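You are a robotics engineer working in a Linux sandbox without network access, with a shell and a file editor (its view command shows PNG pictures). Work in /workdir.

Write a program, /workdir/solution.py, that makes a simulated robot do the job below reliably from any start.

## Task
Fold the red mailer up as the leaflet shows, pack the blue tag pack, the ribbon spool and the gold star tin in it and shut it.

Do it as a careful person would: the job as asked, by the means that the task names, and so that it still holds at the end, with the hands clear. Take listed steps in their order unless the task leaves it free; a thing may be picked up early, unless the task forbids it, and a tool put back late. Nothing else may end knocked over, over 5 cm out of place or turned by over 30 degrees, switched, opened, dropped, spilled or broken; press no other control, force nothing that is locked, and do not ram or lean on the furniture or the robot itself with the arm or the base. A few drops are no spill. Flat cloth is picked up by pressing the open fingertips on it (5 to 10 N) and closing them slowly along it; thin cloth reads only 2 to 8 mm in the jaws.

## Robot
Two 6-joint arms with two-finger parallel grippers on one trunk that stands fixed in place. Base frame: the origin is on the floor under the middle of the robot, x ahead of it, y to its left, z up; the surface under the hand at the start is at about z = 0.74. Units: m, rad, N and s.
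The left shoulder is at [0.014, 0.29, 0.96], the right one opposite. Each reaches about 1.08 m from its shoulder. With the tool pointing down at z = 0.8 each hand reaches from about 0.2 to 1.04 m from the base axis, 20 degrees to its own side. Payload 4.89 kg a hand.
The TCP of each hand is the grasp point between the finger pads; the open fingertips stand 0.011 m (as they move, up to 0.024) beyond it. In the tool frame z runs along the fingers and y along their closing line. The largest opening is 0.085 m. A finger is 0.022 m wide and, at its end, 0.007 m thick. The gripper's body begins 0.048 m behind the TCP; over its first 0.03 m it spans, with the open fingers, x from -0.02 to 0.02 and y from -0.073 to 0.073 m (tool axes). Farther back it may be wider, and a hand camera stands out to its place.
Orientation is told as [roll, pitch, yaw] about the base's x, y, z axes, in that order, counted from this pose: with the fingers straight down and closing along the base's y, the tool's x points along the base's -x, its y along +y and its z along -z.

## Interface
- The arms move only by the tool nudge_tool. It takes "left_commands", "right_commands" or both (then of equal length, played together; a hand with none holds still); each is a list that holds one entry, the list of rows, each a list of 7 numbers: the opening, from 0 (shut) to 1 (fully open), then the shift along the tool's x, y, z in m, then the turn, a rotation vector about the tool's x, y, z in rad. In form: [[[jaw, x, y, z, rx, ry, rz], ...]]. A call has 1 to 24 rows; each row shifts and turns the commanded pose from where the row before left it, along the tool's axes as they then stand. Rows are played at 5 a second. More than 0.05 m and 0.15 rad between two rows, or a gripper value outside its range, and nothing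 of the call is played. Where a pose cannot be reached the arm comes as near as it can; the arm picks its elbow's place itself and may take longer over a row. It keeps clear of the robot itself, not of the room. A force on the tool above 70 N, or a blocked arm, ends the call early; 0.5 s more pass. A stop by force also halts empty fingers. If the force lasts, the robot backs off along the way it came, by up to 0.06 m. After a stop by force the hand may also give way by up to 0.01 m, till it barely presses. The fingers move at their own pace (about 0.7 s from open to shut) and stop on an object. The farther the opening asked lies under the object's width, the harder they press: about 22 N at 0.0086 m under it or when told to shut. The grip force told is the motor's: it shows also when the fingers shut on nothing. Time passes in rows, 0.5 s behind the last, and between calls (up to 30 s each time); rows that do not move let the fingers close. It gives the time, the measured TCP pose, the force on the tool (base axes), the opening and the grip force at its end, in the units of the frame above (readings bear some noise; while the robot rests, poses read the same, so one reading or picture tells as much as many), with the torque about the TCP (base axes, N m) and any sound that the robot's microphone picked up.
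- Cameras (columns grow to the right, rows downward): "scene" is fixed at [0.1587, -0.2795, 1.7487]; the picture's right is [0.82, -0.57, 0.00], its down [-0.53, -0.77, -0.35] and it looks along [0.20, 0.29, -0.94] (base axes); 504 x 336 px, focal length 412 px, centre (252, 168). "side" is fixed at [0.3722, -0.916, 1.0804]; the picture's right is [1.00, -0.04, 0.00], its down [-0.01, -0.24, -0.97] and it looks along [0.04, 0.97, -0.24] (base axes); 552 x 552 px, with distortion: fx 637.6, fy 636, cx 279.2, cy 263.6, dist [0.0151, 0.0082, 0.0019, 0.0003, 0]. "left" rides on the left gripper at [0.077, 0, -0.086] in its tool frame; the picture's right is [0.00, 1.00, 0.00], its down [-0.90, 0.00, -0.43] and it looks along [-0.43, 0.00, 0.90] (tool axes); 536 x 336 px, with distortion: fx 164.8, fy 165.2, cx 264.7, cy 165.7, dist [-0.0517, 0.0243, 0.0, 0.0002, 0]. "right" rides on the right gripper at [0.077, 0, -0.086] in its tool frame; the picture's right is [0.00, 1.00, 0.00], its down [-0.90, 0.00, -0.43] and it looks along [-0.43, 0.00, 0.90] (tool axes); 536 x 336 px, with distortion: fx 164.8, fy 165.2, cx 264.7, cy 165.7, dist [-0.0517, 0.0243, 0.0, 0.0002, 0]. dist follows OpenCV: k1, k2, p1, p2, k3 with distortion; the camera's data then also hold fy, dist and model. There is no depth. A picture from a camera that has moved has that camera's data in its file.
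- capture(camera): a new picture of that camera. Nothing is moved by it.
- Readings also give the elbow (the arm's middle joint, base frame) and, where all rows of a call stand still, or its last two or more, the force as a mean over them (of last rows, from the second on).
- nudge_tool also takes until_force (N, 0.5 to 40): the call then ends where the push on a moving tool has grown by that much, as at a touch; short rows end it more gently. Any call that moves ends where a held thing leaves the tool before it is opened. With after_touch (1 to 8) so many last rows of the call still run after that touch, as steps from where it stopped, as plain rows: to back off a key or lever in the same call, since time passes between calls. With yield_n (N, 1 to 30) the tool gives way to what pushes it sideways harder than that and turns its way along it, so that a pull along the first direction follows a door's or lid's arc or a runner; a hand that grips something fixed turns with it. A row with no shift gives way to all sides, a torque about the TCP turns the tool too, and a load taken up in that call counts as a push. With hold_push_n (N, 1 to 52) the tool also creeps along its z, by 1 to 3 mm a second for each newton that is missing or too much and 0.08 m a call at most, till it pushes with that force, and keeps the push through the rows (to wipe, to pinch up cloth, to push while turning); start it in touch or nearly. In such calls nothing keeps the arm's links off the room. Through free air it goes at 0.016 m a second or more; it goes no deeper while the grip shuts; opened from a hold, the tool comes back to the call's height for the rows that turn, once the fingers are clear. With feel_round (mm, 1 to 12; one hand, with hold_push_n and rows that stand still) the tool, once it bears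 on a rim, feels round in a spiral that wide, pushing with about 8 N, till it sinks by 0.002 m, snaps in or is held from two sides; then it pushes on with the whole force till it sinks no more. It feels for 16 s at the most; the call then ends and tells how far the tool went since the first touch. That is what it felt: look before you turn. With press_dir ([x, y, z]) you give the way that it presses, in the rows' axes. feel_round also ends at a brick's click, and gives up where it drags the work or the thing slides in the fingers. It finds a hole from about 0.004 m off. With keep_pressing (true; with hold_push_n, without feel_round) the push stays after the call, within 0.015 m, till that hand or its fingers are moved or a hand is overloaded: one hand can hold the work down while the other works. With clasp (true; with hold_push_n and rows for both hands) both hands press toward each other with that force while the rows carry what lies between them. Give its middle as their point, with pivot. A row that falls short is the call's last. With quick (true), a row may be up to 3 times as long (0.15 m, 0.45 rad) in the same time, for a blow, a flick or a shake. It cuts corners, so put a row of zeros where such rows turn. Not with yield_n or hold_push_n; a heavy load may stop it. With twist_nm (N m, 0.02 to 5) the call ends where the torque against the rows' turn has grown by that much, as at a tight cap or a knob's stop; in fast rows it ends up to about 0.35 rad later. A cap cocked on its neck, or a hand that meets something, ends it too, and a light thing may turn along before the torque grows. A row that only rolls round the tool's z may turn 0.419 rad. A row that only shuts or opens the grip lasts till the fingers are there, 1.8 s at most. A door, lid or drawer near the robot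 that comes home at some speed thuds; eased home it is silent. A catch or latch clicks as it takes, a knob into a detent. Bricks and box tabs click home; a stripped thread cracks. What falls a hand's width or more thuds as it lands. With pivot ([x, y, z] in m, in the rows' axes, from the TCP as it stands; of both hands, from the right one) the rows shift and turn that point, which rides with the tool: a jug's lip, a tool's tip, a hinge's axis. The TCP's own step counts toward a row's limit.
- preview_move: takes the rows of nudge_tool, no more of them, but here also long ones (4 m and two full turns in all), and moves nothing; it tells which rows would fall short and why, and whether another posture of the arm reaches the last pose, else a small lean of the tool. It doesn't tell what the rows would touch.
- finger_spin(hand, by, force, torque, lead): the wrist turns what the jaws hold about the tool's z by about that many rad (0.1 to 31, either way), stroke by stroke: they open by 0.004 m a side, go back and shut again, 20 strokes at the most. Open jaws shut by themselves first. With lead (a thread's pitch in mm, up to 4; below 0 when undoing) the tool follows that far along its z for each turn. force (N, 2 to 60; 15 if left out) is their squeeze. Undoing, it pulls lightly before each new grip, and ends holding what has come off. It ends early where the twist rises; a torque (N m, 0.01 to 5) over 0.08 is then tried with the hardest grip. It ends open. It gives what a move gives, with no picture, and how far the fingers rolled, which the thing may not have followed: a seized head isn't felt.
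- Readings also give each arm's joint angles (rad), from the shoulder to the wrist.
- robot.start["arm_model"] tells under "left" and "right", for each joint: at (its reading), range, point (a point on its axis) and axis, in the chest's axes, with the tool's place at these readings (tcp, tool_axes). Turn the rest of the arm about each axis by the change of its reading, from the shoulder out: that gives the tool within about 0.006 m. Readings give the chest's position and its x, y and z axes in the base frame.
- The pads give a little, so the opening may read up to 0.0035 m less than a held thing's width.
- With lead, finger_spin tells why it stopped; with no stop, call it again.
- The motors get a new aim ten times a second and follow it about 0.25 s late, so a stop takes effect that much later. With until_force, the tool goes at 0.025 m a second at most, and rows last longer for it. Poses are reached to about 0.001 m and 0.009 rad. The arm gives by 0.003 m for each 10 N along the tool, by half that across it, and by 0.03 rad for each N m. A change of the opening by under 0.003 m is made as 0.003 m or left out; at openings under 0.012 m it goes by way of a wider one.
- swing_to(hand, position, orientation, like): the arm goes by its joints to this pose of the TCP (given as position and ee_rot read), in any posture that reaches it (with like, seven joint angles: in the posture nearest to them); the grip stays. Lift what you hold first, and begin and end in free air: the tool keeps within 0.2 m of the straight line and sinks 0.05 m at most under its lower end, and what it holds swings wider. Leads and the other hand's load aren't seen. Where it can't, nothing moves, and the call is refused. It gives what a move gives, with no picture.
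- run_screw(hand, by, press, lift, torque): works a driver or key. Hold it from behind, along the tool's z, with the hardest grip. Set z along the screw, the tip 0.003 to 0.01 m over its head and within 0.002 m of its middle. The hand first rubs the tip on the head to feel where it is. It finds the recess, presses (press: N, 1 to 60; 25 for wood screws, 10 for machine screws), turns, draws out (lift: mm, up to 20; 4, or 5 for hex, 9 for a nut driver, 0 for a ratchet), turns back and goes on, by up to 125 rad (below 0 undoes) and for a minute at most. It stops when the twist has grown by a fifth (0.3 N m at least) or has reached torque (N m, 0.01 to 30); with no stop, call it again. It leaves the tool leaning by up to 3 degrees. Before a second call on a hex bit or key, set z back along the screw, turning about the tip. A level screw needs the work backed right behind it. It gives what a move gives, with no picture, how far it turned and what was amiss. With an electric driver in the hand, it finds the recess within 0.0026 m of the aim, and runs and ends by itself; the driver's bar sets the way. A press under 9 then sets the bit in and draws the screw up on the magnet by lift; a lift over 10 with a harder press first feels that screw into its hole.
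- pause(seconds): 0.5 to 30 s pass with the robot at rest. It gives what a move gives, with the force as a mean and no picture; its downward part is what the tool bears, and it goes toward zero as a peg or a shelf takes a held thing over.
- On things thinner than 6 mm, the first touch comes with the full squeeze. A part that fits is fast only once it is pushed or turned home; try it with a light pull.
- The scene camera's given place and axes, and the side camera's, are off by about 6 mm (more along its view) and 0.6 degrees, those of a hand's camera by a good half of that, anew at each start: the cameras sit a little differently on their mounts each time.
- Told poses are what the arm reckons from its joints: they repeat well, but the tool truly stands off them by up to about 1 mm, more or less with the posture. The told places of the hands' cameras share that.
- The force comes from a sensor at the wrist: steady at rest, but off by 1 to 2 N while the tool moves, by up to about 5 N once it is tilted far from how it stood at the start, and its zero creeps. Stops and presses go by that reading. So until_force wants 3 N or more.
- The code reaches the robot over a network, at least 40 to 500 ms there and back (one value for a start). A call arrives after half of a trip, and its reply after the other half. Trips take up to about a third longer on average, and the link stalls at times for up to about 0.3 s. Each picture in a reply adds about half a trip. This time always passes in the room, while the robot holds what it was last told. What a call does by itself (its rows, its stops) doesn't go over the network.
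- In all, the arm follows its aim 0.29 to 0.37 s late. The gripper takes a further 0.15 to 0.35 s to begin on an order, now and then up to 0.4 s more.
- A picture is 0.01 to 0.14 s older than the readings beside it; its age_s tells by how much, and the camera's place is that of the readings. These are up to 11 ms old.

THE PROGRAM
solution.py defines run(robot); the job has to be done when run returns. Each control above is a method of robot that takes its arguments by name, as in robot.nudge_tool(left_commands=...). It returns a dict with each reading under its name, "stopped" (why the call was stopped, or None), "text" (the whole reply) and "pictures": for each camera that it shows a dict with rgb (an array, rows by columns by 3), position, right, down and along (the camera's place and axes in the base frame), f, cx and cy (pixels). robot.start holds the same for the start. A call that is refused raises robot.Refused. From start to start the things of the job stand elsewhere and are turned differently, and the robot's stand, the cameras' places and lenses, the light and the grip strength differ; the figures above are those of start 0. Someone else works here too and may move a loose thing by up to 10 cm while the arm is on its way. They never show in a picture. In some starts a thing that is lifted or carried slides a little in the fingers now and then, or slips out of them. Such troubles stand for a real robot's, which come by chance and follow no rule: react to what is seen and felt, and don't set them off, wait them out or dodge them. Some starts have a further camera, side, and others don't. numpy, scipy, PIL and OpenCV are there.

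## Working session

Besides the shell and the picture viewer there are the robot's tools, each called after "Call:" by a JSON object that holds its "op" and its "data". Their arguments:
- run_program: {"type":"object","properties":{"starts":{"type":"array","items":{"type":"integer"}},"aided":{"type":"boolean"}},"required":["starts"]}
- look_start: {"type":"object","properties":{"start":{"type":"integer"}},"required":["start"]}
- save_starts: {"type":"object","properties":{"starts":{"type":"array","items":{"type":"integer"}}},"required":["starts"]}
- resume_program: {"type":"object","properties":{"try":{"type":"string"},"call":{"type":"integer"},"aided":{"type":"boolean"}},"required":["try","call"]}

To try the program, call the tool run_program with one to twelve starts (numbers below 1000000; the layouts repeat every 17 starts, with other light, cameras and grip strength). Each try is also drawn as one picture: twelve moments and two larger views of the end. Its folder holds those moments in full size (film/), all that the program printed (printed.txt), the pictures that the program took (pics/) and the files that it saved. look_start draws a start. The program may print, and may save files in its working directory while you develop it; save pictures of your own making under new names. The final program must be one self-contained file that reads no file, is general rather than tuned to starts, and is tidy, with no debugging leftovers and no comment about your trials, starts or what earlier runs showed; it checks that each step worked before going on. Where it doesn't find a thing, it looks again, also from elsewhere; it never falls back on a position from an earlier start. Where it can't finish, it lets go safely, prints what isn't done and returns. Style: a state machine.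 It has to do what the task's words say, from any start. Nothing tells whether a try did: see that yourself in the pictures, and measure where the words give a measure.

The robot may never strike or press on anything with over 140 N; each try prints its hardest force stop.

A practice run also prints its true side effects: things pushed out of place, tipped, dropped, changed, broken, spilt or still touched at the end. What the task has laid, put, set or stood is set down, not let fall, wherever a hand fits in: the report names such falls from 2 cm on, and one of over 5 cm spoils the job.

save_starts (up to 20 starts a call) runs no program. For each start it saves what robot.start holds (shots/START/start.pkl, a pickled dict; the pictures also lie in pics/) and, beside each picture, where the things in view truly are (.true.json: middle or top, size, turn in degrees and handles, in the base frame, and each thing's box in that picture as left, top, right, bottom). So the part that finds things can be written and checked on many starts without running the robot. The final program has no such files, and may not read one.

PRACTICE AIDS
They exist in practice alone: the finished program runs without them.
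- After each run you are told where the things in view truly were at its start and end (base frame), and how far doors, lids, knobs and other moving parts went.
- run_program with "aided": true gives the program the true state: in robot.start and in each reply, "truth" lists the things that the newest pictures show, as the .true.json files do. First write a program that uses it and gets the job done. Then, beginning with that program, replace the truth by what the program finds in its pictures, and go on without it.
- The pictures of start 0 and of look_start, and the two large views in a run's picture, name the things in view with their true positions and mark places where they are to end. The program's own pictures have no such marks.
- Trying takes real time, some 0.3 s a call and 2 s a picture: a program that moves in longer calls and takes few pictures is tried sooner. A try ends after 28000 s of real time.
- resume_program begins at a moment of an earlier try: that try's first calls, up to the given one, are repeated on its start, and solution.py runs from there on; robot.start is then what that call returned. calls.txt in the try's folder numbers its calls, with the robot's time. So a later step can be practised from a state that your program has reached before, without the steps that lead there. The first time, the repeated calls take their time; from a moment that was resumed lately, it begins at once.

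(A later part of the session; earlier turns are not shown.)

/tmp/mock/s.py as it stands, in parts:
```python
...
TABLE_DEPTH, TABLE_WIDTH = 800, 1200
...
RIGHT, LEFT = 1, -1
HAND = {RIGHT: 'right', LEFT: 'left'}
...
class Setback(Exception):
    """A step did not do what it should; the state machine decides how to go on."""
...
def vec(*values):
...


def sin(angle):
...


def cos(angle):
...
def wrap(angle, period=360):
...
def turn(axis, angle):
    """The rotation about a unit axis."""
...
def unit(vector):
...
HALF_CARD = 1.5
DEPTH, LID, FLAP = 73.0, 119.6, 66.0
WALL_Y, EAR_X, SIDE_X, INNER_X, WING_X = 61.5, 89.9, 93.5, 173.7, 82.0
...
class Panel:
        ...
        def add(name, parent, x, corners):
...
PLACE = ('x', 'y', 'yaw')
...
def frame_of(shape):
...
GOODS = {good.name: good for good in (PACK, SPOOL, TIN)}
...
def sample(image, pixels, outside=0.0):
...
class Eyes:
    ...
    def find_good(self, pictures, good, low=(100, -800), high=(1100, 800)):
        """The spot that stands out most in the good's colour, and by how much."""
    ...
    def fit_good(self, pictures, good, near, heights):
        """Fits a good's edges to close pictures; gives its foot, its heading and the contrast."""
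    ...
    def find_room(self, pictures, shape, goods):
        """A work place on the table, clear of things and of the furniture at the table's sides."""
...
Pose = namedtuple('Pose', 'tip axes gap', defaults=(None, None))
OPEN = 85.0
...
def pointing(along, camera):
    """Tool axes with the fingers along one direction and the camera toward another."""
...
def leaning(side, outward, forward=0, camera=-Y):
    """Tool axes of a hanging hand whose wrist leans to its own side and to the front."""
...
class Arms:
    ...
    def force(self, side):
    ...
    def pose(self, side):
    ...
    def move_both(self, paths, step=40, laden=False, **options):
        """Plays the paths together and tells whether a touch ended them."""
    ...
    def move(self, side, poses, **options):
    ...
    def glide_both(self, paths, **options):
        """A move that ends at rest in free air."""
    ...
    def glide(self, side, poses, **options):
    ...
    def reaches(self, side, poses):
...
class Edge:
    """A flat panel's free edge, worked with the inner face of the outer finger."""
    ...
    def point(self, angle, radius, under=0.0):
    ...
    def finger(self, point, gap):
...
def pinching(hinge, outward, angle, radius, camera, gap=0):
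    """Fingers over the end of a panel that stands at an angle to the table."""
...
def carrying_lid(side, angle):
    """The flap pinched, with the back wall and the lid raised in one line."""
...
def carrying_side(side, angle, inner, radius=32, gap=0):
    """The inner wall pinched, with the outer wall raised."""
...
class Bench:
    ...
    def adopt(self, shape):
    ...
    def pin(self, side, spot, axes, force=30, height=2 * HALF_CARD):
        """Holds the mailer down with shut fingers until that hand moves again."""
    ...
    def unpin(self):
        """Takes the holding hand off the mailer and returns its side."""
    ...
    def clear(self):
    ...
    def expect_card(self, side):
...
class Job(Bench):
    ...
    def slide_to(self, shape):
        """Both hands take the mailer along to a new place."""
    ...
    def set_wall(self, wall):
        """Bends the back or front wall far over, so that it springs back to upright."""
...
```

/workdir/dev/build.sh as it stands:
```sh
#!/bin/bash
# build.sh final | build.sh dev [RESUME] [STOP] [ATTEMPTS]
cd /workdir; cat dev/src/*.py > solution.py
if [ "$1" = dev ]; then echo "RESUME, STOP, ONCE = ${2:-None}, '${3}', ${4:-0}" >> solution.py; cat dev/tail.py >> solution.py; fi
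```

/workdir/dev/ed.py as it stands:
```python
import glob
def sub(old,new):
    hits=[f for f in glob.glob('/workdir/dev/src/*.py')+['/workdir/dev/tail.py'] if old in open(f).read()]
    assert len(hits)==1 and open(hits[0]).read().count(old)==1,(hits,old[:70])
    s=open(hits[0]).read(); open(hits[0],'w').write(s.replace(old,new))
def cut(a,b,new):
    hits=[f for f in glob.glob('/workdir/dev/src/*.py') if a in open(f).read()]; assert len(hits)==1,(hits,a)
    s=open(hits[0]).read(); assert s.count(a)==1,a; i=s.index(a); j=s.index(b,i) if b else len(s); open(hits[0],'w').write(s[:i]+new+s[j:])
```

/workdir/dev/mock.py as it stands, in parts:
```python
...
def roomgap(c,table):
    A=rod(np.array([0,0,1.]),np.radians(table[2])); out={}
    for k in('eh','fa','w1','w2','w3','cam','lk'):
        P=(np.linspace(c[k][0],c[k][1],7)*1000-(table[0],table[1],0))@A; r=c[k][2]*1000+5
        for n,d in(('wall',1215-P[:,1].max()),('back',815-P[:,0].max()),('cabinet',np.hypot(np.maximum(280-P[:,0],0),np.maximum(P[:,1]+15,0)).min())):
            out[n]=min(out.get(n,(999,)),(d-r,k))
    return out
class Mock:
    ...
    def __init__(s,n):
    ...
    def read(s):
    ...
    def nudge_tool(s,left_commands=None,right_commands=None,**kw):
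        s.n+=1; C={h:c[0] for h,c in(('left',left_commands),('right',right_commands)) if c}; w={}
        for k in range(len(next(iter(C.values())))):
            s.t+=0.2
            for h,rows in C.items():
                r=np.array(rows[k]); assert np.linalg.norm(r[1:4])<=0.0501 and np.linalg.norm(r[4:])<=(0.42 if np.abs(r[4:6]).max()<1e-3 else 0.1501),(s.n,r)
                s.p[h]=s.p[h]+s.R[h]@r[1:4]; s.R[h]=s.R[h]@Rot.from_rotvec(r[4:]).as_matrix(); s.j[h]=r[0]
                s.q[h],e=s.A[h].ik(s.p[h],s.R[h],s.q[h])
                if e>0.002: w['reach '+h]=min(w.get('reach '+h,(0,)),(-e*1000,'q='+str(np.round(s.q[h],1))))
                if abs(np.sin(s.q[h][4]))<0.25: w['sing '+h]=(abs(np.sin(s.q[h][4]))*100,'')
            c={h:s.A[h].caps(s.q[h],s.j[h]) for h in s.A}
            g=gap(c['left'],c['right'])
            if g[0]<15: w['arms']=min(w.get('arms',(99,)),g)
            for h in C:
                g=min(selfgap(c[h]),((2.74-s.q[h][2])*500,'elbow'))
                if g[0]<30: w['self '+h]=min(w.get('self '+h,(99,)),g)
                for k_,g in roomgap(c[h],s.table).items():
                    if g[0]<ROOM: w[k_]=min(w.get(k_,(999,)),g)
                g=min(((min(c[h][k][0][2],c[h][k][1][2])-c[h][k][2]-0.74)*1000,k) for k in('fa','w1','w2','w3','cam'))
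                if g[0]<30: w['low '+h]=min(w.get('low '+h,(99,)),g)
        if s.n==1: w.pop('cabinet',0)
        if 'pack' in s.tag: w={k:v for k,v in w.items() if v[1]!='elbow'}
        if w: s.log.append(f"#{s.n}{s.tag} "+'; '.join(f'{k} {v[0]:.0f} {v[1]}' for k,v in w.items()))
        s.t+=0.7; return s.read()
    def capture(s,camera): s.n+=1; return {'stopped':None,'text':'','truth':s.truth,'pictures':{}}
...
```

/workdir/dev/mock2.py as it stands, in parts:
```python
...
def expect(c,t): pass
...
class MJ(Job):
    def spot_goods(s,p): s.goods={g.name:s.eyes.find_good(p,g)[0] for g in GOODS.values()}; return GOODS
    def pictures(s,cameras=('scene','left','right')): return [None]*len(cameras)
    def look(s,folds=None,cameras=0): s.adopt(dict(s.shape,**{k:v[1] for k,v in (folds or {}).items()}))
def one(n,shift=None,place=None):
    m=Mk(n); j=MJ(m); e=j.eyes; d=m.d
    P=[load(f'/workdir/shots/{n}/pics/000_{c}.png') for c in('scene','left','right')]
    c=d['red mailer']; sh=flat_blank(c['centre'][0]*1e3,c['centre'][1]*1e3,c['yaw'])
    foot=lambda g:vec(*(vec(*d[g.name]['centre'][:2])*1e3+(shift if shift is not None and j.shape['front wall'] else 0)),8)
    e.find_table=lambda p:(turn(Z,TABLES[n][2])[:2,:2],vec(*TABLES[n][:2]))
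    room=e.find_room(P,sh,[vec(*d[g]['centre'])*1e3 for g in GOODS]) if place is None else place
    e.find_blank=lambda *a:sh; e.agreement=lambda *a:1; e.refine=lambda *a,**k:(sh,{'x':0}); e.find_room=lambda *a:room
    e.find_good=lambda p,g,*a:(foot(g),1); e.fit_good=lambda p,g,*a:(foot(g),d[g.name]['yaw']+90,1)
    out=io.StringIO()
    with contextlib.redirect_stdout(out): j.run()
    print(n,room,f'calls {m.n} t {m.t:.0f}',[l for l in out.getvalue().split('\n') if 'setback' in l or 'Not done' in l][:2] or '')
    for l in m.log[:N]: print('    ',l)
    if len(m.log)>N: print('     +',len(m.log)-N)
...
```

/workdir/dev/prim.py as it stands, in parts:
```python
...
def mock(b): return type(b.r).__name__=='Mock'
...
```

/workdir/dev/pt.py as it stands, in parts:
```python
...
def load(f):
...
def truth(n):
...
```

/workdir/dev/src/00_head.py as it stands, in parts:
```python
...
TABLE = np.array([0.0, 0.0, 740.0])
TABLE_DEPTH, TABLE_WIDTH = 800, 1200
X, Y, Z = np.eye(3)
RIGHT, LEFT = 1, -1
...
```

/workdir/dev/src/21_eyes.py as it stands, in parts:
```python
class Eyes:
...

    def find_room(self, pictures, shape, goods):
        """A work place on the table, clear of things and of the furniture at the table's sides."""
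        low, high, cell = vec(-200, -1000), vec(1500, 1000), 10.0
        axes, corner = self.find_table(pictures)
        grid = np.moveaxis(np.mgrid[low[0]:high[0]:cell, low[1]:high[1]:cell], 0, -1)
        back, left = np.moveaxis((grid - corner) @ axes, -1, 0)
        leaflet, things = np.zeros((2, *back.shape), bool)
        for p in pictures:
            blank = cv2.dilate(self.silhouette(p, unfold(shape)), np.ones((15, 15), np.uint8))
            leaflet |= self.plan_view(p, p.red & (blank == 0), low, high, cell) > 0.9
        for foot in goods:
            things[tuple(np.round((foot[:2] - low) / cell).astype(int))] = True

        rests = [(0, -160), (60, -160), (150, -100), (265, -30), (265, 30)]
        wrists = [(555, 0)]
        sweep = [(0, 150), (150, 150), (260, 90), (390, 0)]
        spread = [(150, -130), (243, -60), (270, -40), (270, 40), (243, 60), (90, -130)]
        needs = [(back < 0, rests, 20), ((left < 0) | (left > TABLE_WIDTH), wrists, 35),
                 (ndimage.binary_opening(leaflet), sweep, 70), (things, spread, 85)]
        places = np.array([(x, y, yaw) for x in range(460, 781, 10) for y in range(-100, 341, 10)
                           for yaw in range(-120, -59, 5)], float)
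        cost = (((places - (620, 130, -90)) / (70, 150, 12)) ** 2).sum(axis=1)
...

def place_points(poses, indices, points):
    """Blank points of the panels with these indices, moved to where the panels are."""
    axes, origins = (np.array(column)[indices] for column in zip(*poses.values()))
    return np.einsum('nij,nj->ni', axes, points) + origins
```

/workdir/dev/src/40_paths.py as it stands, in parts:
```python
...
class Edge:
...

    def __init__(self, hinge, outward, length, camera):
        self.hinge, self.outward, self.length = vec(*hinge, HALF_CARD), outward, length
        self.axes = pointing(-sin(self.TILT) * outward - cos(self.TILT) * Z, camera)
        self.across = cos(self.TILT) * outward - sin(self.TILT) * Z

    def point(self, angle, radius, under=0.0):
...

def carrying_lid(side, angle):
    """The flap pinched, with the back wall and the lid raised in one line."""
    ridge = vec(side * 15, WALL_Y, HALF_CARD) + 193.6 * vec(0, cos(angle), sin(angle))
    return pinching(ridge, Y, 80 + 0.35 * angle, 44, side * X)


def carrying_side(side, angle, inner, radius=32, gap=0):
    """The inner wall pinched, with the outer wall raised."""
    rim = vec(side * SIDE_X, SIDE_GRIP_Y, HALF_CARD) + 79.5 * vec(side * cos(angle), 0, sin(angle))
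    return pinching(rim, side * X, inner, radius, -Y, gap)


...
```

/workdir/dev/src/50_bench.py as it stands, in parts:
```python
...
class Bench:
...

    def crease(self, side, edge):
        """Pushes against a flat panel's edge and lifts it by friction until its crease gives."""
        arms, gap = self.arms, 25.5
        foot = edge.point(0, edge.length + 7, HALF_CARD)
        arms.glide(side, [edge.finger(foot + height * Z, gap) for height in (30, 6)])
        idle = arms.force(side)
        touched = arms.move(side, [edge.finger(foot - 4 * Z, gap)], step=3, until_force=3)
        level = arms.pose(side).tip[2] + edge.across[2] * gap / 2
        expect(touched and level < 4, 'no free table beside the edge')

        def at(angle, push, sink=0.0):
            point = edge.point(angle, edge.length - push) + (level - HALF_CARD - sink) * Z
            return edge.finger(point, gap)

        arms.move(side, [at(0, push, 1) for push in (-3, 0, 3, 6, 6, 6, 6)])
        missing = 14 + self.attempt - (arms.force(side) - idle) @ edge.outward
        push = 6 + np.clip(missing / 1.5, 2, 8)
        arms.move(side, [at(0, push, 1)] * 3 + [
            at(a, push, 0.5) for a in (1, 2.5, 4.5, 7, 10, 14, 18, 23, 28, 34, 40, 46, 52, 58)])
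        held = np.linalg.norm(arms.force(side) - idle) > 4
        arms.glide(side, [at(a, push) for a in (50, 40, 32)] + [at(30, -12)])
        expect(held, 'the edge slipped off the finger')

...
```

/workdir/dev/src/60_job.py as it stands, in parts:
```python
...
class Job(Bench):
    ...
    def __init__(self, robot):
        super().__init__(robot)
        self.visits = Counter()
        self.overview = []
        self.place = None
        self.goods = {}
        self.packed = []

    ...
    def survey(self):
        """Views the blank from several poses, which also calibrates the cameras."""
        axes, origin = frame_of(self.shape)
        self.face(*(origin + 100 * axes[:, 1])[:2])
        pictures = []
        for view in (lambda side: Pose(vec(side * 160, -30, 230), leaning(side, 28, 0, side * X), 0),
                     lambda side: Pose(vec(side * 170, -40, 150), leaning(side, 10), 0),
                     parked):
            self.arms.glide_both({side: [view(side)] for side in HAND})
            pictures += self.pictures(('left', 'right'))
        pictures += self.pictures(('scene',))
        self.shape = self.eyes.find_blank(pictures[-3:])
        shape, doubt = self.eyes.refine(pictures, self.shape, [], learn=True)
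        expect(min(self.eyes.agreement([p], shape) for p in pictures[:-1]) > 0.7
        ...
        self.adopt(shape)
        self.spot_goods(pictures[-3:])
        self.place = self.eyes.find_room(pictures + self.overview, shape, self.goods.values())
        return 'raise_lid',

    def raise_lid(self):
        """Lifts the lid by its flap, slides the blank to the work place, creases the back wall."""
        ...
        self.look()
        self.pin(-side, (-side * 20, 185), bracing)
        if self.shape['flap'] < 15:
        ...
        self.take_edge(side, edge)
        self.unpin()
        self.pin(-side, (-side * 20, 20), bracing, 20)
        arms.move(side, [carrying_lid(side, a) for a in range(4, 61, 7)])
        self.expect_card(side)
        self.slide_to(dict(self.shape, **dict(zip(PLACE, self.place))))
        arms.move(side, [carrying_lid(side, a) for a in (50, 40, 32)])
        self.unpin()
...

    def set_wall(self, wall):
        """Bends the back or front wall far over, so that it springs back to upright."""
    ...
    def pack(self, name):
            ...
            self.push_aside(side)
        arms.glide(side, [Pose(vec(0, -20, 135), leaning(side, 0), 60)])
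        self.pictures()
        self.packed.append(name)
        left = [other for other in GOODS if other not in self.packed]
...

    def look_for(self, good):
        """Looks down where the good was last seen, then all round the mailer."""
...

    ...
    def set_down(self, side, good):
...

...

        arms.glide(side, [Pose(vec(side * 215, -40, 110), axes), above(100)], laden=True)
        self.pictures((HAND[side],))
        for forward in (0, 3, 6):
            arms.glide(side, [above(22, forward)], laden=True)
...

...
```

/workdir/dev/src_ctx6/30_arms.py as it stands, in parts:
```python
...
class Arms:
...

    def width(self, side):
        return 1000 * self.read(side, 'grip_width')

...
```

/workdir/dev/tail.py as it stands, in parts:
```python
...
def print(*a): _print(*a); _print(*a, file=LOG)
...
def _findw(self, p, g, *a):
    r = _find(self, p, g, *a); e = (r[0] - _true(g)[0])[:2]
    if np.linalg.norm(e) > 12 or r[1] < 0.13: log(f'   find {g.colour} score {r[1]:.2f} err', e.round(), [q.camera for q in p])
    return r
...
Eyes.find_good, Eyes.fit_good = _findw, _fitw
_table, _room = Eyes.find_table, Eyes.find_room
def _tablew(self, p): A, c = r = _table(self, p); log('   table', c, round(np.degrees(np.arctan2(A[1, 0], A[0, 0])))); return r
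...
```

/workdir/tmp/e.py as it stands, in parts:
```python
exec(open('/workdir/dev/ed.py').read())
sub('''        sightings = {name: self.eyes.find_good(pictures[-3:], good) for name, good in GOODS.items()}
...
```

```bash
cd /workdir && cat > tmp/e1.py <<'E'
exec(open('/workdir/dev/ed.py').read())
cut("        rests = [(0, -160)","\n\ndef place_points",'''        here = vec(*(shape[name] for name in PLACE))
        away = sum(unit(here[:2] - foot[:2]) for foot in goods) + vec(0, 1e-6)
        aside = here + vec(*25 * unit(away), 0)
        places = np.array([(x, y, yaw) for x in range(460, 781, 10) for y in range(-100, 341, 10)
                           for yaw in range(-120, -59, 5)], float)
        cost = (((places - (620, 140, -90)) / (70, 150, 12)) ** 2).sum(axis=1)
        cost += (((places - here)[:, :2] / 250) ** 2).sum(axis=1)
        rests = [(0, -160), (60, -160), (150, -100), (265, -30), (265, 30)]
        sweep = [(0, 150), (150, 150), (260, 90), (390, 0)]
        flat = [(90, -134), (147, -125), (246, -58), (246, 0), (246, 58)]
        needs = [(back < 0, rests, 20, 1), ((left < 0) | (left > TABLE_WIDTH), [(555, 0)], 35, 1),
                 (ndimage.binary_opening(leaflet), sweep, 70, 1), (things, flat, 105, 1),
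                 *((things, flat, 78, share) for share in (0.2, 0.4, 0.6, 0.8))]
        for obstacles, points, margin, share in needs:
            if obstacles.any():
                room = cell * ndimage.distance_transform_edt(~obstacles)
                px, py, yaw = (aside + share * (places - aside)).T
                for x, y in points + [(-x, y) for x, y in points]:
                    at = vec(px + cos(yaw) * x - sin(yaw) * y, py + sin(yaw) * x + cos(yaw) * y).T
                    free = sample(room, ((at - low) / cell)[:, ::-1])
                    cost += (np.maximum(margin - free, 0) / 8) ** 2
        return [aside, places[np.argmin(cost)]]
''')
sub('''    def find_room(self, pictures, shape, goods):
        """A work place on the table, clear of things and of the furniture at the table's sides."""''',
'''    def find_route(self, pictures, shape, goods):
        """Where to slide the blank: first away from the goods, then to a work place that is
        on the table, clear of things and clear of the furniture at the table's sides."""''')
sub("self.place = self.eyes.find_room(","self.route = self.eyes.find_route(")
sub("        self.place = None\n","        self.route = []\n")
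sub("        self.slide_to(dict(self.shape, **dict(zip(PLACE, self.place))))\n",
    "        while self.route:\n            self.slide_to(dict(self.shape, **dict(zip(PLACE, self.route.pop(0)))))\n")
sub("self.spot_goods(pictures[-3:])","self.spot_goods(pictures[2:])")
cut("    def crease(","        def at(angle, push, sink",'''    def touch_table(self, side, edge, gap):
        """Sets a fingertip on the table beside an edge and returns its height there."""
        arms, foot = self.arms, edge.point(0, edge.length + 7, HALF_CARD)

        def at(outward, height):
            return edge.finger(foot + outward * edge.outward + height * Z, gap)

        for _ in range(2):
            touched = arms.move(side, [at(0, -4)], step=4, until_force=3)
            level = arms.pose(side).tip[2] + edge.across[2] * gap / 2
            if touched and level < 4:
                return level
            print('  something lies beside the edge; sweeping it aside')
            arms.glide(side, [at(0, 32), at(-32, 32), at(-32, 6)], step=20)
            arms.glide(side, [at(8, 6), at(0, 6)], step=8)
        raise Setback('no free table beside the edge')

    def crease(self, side, edge):
        """Pushes against a flat panel's edge and lifts it by friction until its crease gives."""
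        arms, gap = self.arms, 25.5
        arms.glide(side, [edge.finger(edge.point(0, edge.length + 7) + 28 * Z, gap)])
        idle = arms.force(side)
        level = self.touch_table(side, edge, gap)

''')
sub("np.clip(missing / 1.5, 2, 8)","np.clip(missing / 1.5, 0.5, 8)")
sub("        self.pictures((HAND[side],))\n","")
sub("""        arms.glide(side, [Pose(vec(0, -20, 135), leaning(side, 0), 60)])
        self.pictures()
""","""        self.find_packed(side, good)
""")
sub("    def look_for(self, good):",'''    def find_packed(self, side, good):
        """Looks into the mailer and returns where the good lies on its floor."""
        self.arms.glide(side, [Pose(vec(0, -20, 135), leaning(side, 0), OPEN)])
        (axes, origin), pictures = self.arms.frame, self.pictures((HAND[side],))
        near, score = self.eyes.find_good(pictures, good, origin[:2] - 130, origin[:2] + 130)
        foot, _, _ = self.eyes.fit_good(pictures, good, near, [2 * HALF_CARD])
        place = (foot - origin) @ axes
        expect(score > 0.1 and np.all(np.abs(place[:2]) < (SIDE_X, WALL_Y)),
               f'the {good.name} is not in the mailer')
        return place

    def look_for(self, good):''')
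for f in('dev/tail.py','dev/mock2.py'):
    s=open(f).read().replace('find_room','find_route'); open(f,'w').write(s)
s=open('dev/mock2.py').read().replace("e.find_route=lambda *a:room","e.find_route=lambda *a:list(room)").replace("print(n,room,","print(n,room[-1],")
open('dev/mock2.py','w').write(s)
s=open('dev/mock.py').read().replace("s.t+=0.7; return s.read()","""s.t+=0.7; L=s.read()
        if kw.get('until_force')==3: L['stopped']='as much as was asked'
        return L""")
open('dev/mock.py','w').write(s)
s=open('dev/tail.py').read().replace("or r[1] < 0.13:","or r[1] < 0.13 or len(p) == 1:"); open('dev/tail.py','w').write(s)
E
python3 tmp/e1.py && ROOM=45 N=3 OMP_NUM_THREADS=1 python3 dev/mock2.py 2>&1 | cut -c1-150
```

```text
0 [530.  80. -90.] calls 246 t 588 
1 [590. 130. -90.] calls 246 t 585 
2 [510. 190. -95.] calls 246 t 584 
     #232 bend_flap:1412 self right 28 cam-fa
3 [600. 100. -90.] calls 246 t 585 
4 [540. 190. -90.] calls 246 t 586 
5 [610.  90. -90.] calls 246 t 584 
6 [610.  90. -90.] calls 246 t 582 
7 [ 600.  160. -105.] calls 246 t 584 
     #232 bend_flap:1412 self right 25 cam-w1
     #233 bend_flap:1413 self right 25 cam-w1
8 [610. 140. -90.] calls 246 t 584 
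9 [610. 140. -90.] calls 246 t 583 
10 [590.  90. -90.] calls 246 t 587 
11 [600.  80. -90.] calls 246 t 585 
12 [560. 140. -90.] calls 246 t 585 
13 [ 640.  210. -105.] calls 246 t 582 
     #232 bend_flap:1412 self right 26 cam-w1
     #233 bend_flap:1413 self right 26 cam-w1
14 [610. 220. -90.] calls 246 t 583 
15 [600. 230. -90.] calls 246 t 584 
16 [720.  90. -95.] calls 246 t 581 
     #2 survey:1055 cabinet -39 fa
     #3 survey:1055 cabinet -43 fa
     #4 raise_lid:1076 cabinet -43 fa; reach left -855 q=[ 0.2  2.   0.  -1.2  1.5 -1.6]; low left -158 w3; self left -22 cam-fa
     + 178
```

```bash
cd /workdir && ls shots/16/pics/ && python3 dev/m.py tmp/a.png 2 1.2 shots/16/pics/000_scene.png shots/16/pics/000_right.png shots/16/pics/000_left.png && python3 -c "
exec(open('dev/pt.py').read())
t=truth(16)
for k in t:
    if 'red mailer ' not in k: print(k,t[k]['centre'],t[k]['yaw'])
st=pickle.load(open('shots/16/start.pkl','rb')); print(st['left_position'],st['right_position'])"; ls runs | grep -E "start(16|33|50)$"
```

```text
000_left.json
000_left.png
000_left.true.json
000_right.json
000_right.png
000_right.true.json
000_scene.json
000_scene.png
000_scene.true.json
000_side.json
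000_side.png
000_side.true.json
red mailer [0.699, 0.136, 0.741] -129.0
blue tag pack [0.542, -0.188, 0.756] -148.0
ribbon spool [0.446, -0.036, 0.756] -148.0
gold star tin [0.494, -0.112, 0.756] -148.0
goods board [0.494, -0.112, 0.744] -148.0
[0.5991, 0.2343, 1.0418] [0.6945, -0.277, 1.0126]
```

View /workdir/tmp/a.png

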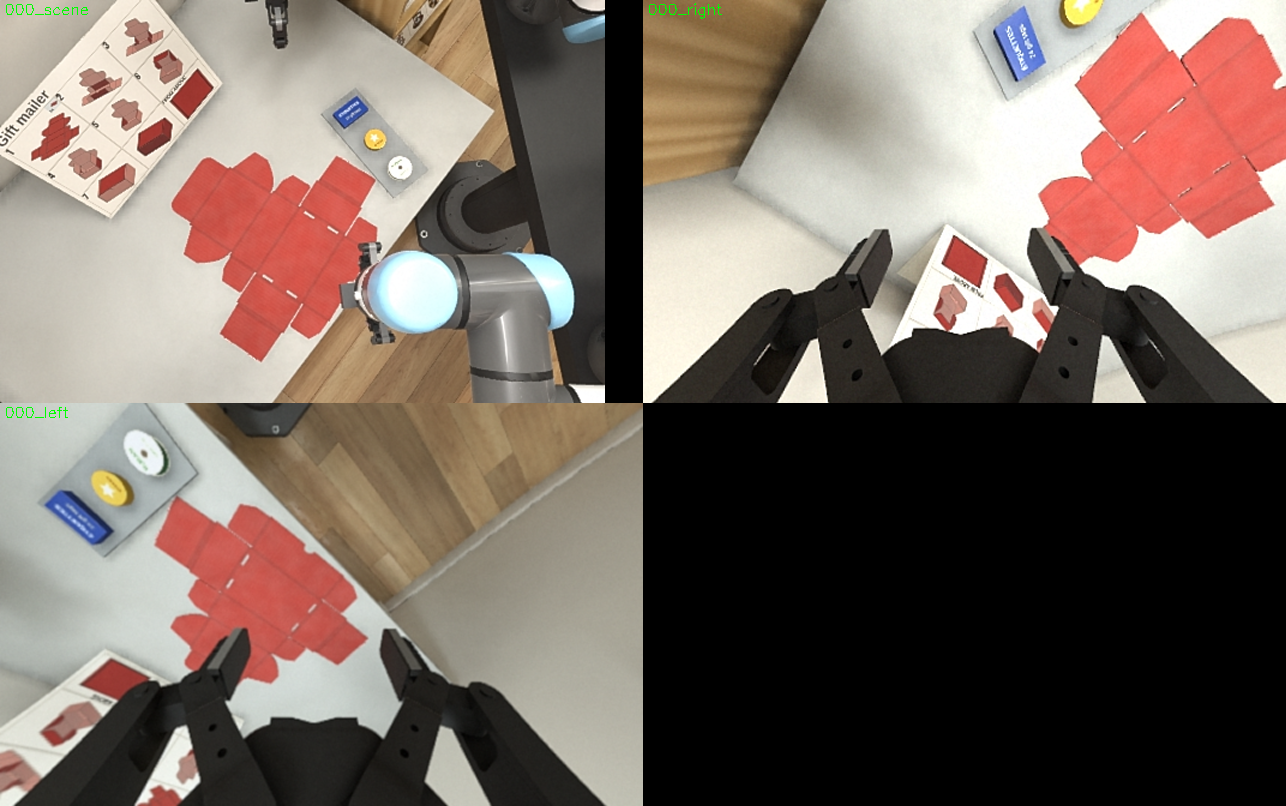

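```bash
cd /workdir && python3 -c "
import pickle,numpy as np
st=pickle.load(open('shots/16/start.pkl','rb')); print(np.round(st['arm_model']['left']['point'],3)[:3],np.round(st['arm_model']['left']['axis'],2)[:2], st['chest position'])" && cat > tmp/e1.py <<'E'
exec(open('/workdir/dev/ed.py').read())
sub('''    def __init__(self, hinge, outward, length, camera):
        self.hinge, self.outward, self.length = vec(*hinge, HALF_CARD), outward, length
        self.axes = pointing(-sin(self.TILT) * outward - cos(self.TILT) * Z, camera)
''','''    def __init__(self, hinge, outward, length, camera, lean=0):
        self.hinge, self.outward, self.length = vec(*hinge, HALF_CARD), outward, length
        upright = pointing(-sin(self.TILT) * outward - cos(self.TILT) * Z, camera)
        self.axes = turn(outward, lean) @ upright
''')
sub('''        self.across = cos(self.TILT) * outward - sin(self.TILT) * Z
''','''        self.across = turn(outward, lean) @ (cos(self.TILT) * outward - sin(self.TILT) * Z)
''')
cut("def carrying_lid(","def carrying_side(",'''def carrying_lid(edge, angle):
    """The flap pinched, with the back wall and the lid raised in one line."""
    ridge = vec(edge.hinge[0], WALL_Y, HALF_CARD) + 193.6 * vec(0, cos(angle), sin(angle))
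    pose = pinching(ridge, Y, 90 - edge.TILT + 0.35 * angle, 44, X)
    return pose._replace(axes=turn(X, 0.35 * angle) @ edge.axes)


''')
cut("    def raise_lid(self):","        self.pin(-side, (-side * 20, 185), bracing)",'''    def choose_flap_edge(self):
        """The hand that reaches the flap's edge, that edge, and the other hand's tool axes."""
        for x, lean in ((15, 0), (50, 12)):
            for side in (LEFT, RIGHT):
                edge = Edge((side * x, WALL_Y + DEPTH + LID), Y, FLAP, side * X, side * lean)
                if self.arms.reaches(side, [edge.finger(edge.point(0, FLAP + 20) + z * Z, 25.5)
                                            for z in (150, 0)]):
                    return side, edge, leaning(-side, 42 - lean, 2 * lean)
        raise Setback('the flap is out of reach')

    def raise_lid(self):
        """Lifts the lid by its flap, slides the blank to the work place, creases the back wall."""
        arms = self.arms
        if self.attempt:
            self.look({'back wall': (0, 0, 100), 'flap': (0, 0, 60)})
            if self.shape['back wall'] > 60:
                return 'set_wall', 'back wall'
        side, edge, bracing = self.choose_flap_edge()
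        arms.glide_both({-side: [Pose(vec(-side * 20, 185, 120), bracing, 0)],
                         side: [Pose(vec(side * 60, 270, 150), edge.axes, 25.5)]})
        self.look()
''')
s=open('dev/src/60_job.py').read().replace("carrying_lid(side, a)","carrying_lid(edge, a)"); open('dev/src/60_job.py','w').write(s)
sub("    def find_route(self, pictures, shape, goods):","    def find_route(self, pictures, shape, goods, shoulder):")
sub("""                 (ndimage.binary_opening(leaflet), sweep, 70, 1),""","""                 (np.linalg.norm(grid - shoulder, axis=-1) > REACH, [(15, 215)], 35, 1),
                 (ndimage.binary_opening(leaflet), sweep, 70, 1),""")
sub("TABLE_DEPTH, TABLE_WIDTH = 800, 1200\n","TABLE_DEPTH, TABLE_WIDTH, REACH = 800, 1200, 920\n")
sub("self.eyes.find_route(pictures + self.overview, shape, self.goods.values())",
    "self.eyes.find_route(pictures + self.overview, shape, self.goods.values(),\n                                          self.arms.shoulder(LEFT))")
sub("    def width(self, side):",'''    def shoulder(self, side):
        """Where the arm's upright first axis stands."""
        start = self.robot.start
        return 1000 * np.add(start['arm_model'][HAND[side]]['point'][0], start['chest position'])[:2]

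    def width(self, side):''')
s=open('dev/mock.py').read().replace("np.hypot(np.maximum(280-P[:,0],0),np.maximum(P[:,1]+15,0)).min()","np.hypot(np.hypot(np.maximum(280-P[:,0],0),np.maximum(P[:,1]+15,0)),np.maximum(P[:,2]-1030,0)).min()")
open('dev/mock.py','w').write(s)
s=open('dev/mock2.py').read().replace("for g in GOODS]) if place","for g in GOODS],j.arms.shoulder(LEFT)) if place"); open('dev/mock2.py','w').write(s)
E
python3 tmp/e1.py && ROOM=45 N=14 OMP_NUM_THREADS=1 python3 dev/mock2.py 16 13 2>&1 | cut -c1-170
```

```text
[[0.06  0.42  0.   ]
 [0.047 0.283 0.   ]
 [0.047 0.283 0.   ]] [[ 0.    0.   -1.  ]
 [ 0.09  1.    0.  ]] [-0.0, 0.0001, 0.9601]
16 [680.  70. -75.] calls 250 t 587 
     #8 touch_table:912<raise_lid:1099 cabinet 44 eh
     #20 raise_lid:1107 reach right -222 q=[ 0.3  1.6  0.   1.1  1.4 -1.5]; low right 2 cam
     #24 raise_lid:1111 reach right -163 q=[ 0.3  1.5  0.   1.2  1.4 -1.5]
     #77 fold_ears:1192 cabinet 19 fa
     #78 fold_ears:1195 cabinet 25 fa
     #164 approach:1319<pack:1271 cabinet 21 w1
     #165 pick:1363<pack:1272 cabinet 15 w1
     #166 pick:1364<pack:1272 cabinet 9 fa
     #167 pick:1366<pack:1272 cabinet 11 fa
     #168 pick:1368<pack:1272 cabinet 14 w1
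13 [ 640.  210. -105.] calls 246 t 582 
     #232 bend_flap:1430 self right 26 cam-w1
     #233 bend_flap:1431 self right 26 cam-w1
```

```bash
cd /workdir && cat > tmp/e1.py <<'E'
exec(open('/workdir/dev/ed.py').read())
cut("        arms.move(side, [carrying_lid(edge, a) for a in range(4, 61, 7)])","        self.unpin()\n        self.pin(-side, (-side * 160, 0)",
'''        arms.move(side, [carrying_lid(edge, a) for a in range(4, 61, 7)])
        self.expect_card(side)
        if side == LEFT:
            self.follow_route()
        arms.move(side, [carrying_lid(edge, a) for a in (50, 40, 32)])
''')
sub("                return 'set_wall', 'back wall'\n        side, edge","                return 'slide',\n        side, edge")
cut("        return 'set_wall', 'back wall'\n\n    def slide_to","    def set_wall(",'''        return 'slide',

    def slide(self):
        """Slides the mailer to the work place by its side strips, unless it is there already."""
        if self.route:
            self.clear()
            for side in HAND:
                self.pin(side, (side * 150, 0), leaning(side, 32), 18)
            self.follow_route()
            self.arms.glide_both({side: [Pose(self.arms.pose(side).tip + 32 * Z)] for side in HAND})
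            self.holder = None
            self.clear()
            self.look()
        return 'set_wall', 'back wall'

    def follow_route(self):
        """Both hands take the mailer along from place to place."""
        while self.route:
            shape = dict(self.shape, **dict(zip(PLACE, self.route.pop(0))))
            (axes, origin), target = self.arms.frame, frame_of(shape)[1]
            shift, swing = (target - origin) @ axes, wrap(shape['yaw'] - self.shape['yaw'])
            count = int(np.linalg.norm(shift) / 15 + abs(swing) / 4) + 2
            moves = [(turn(Z, k * swing), k * shift) for k in np.arange(1, count + 1) / count]
            poses = {side: self.arms.pose(side) for side in HAND}
            self.arms.move_both({
                side: [Pose(spin @ pose.tip + step, spin @ pose.axes) for spin, step in moves]
                for side, pose in poses.items()})
            self.adopt(shape)

''')
E
python3 tmp/e1.py && ROOM=45 N=14 OMP_NUM_THREADS=1 python3 dev/mock2.py 16 0 2>&1 | cut -c1-170
```

```text
16 [680.  70. -75.] calls 257 t 600 
     #8 touch_table:912<raise_lid:1099 cabinet 44 eh
     #22 raise_lid:1111 arms 7 eh-w3
     #84 fold_ears:1207 cabinet 19 fa
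     #85 fold_ears:1210 cabinet 25 fa
     #171 approach:1334<pack:1286 cabinet 21 w1
     #172 pick:1378<pack:1287 cabinet 15 w1
     #173 pick:1379<pack:1287 cabinet 9 fa
     #174 pick:1381<pack:1287 cabinet 11 fa
     #175 pick:1383<pack:1287 cabinet 14 w1
0 [530.  80. -90.] calls 246 t 588 
```

```bash
cd /workdir && dev/build.sh final && timeout 550 python3 dev/smoke.py | tail -2; dev/build.sh dev None '' 3
```

```text
inspect
The mailer is folded, packed and shut.
```

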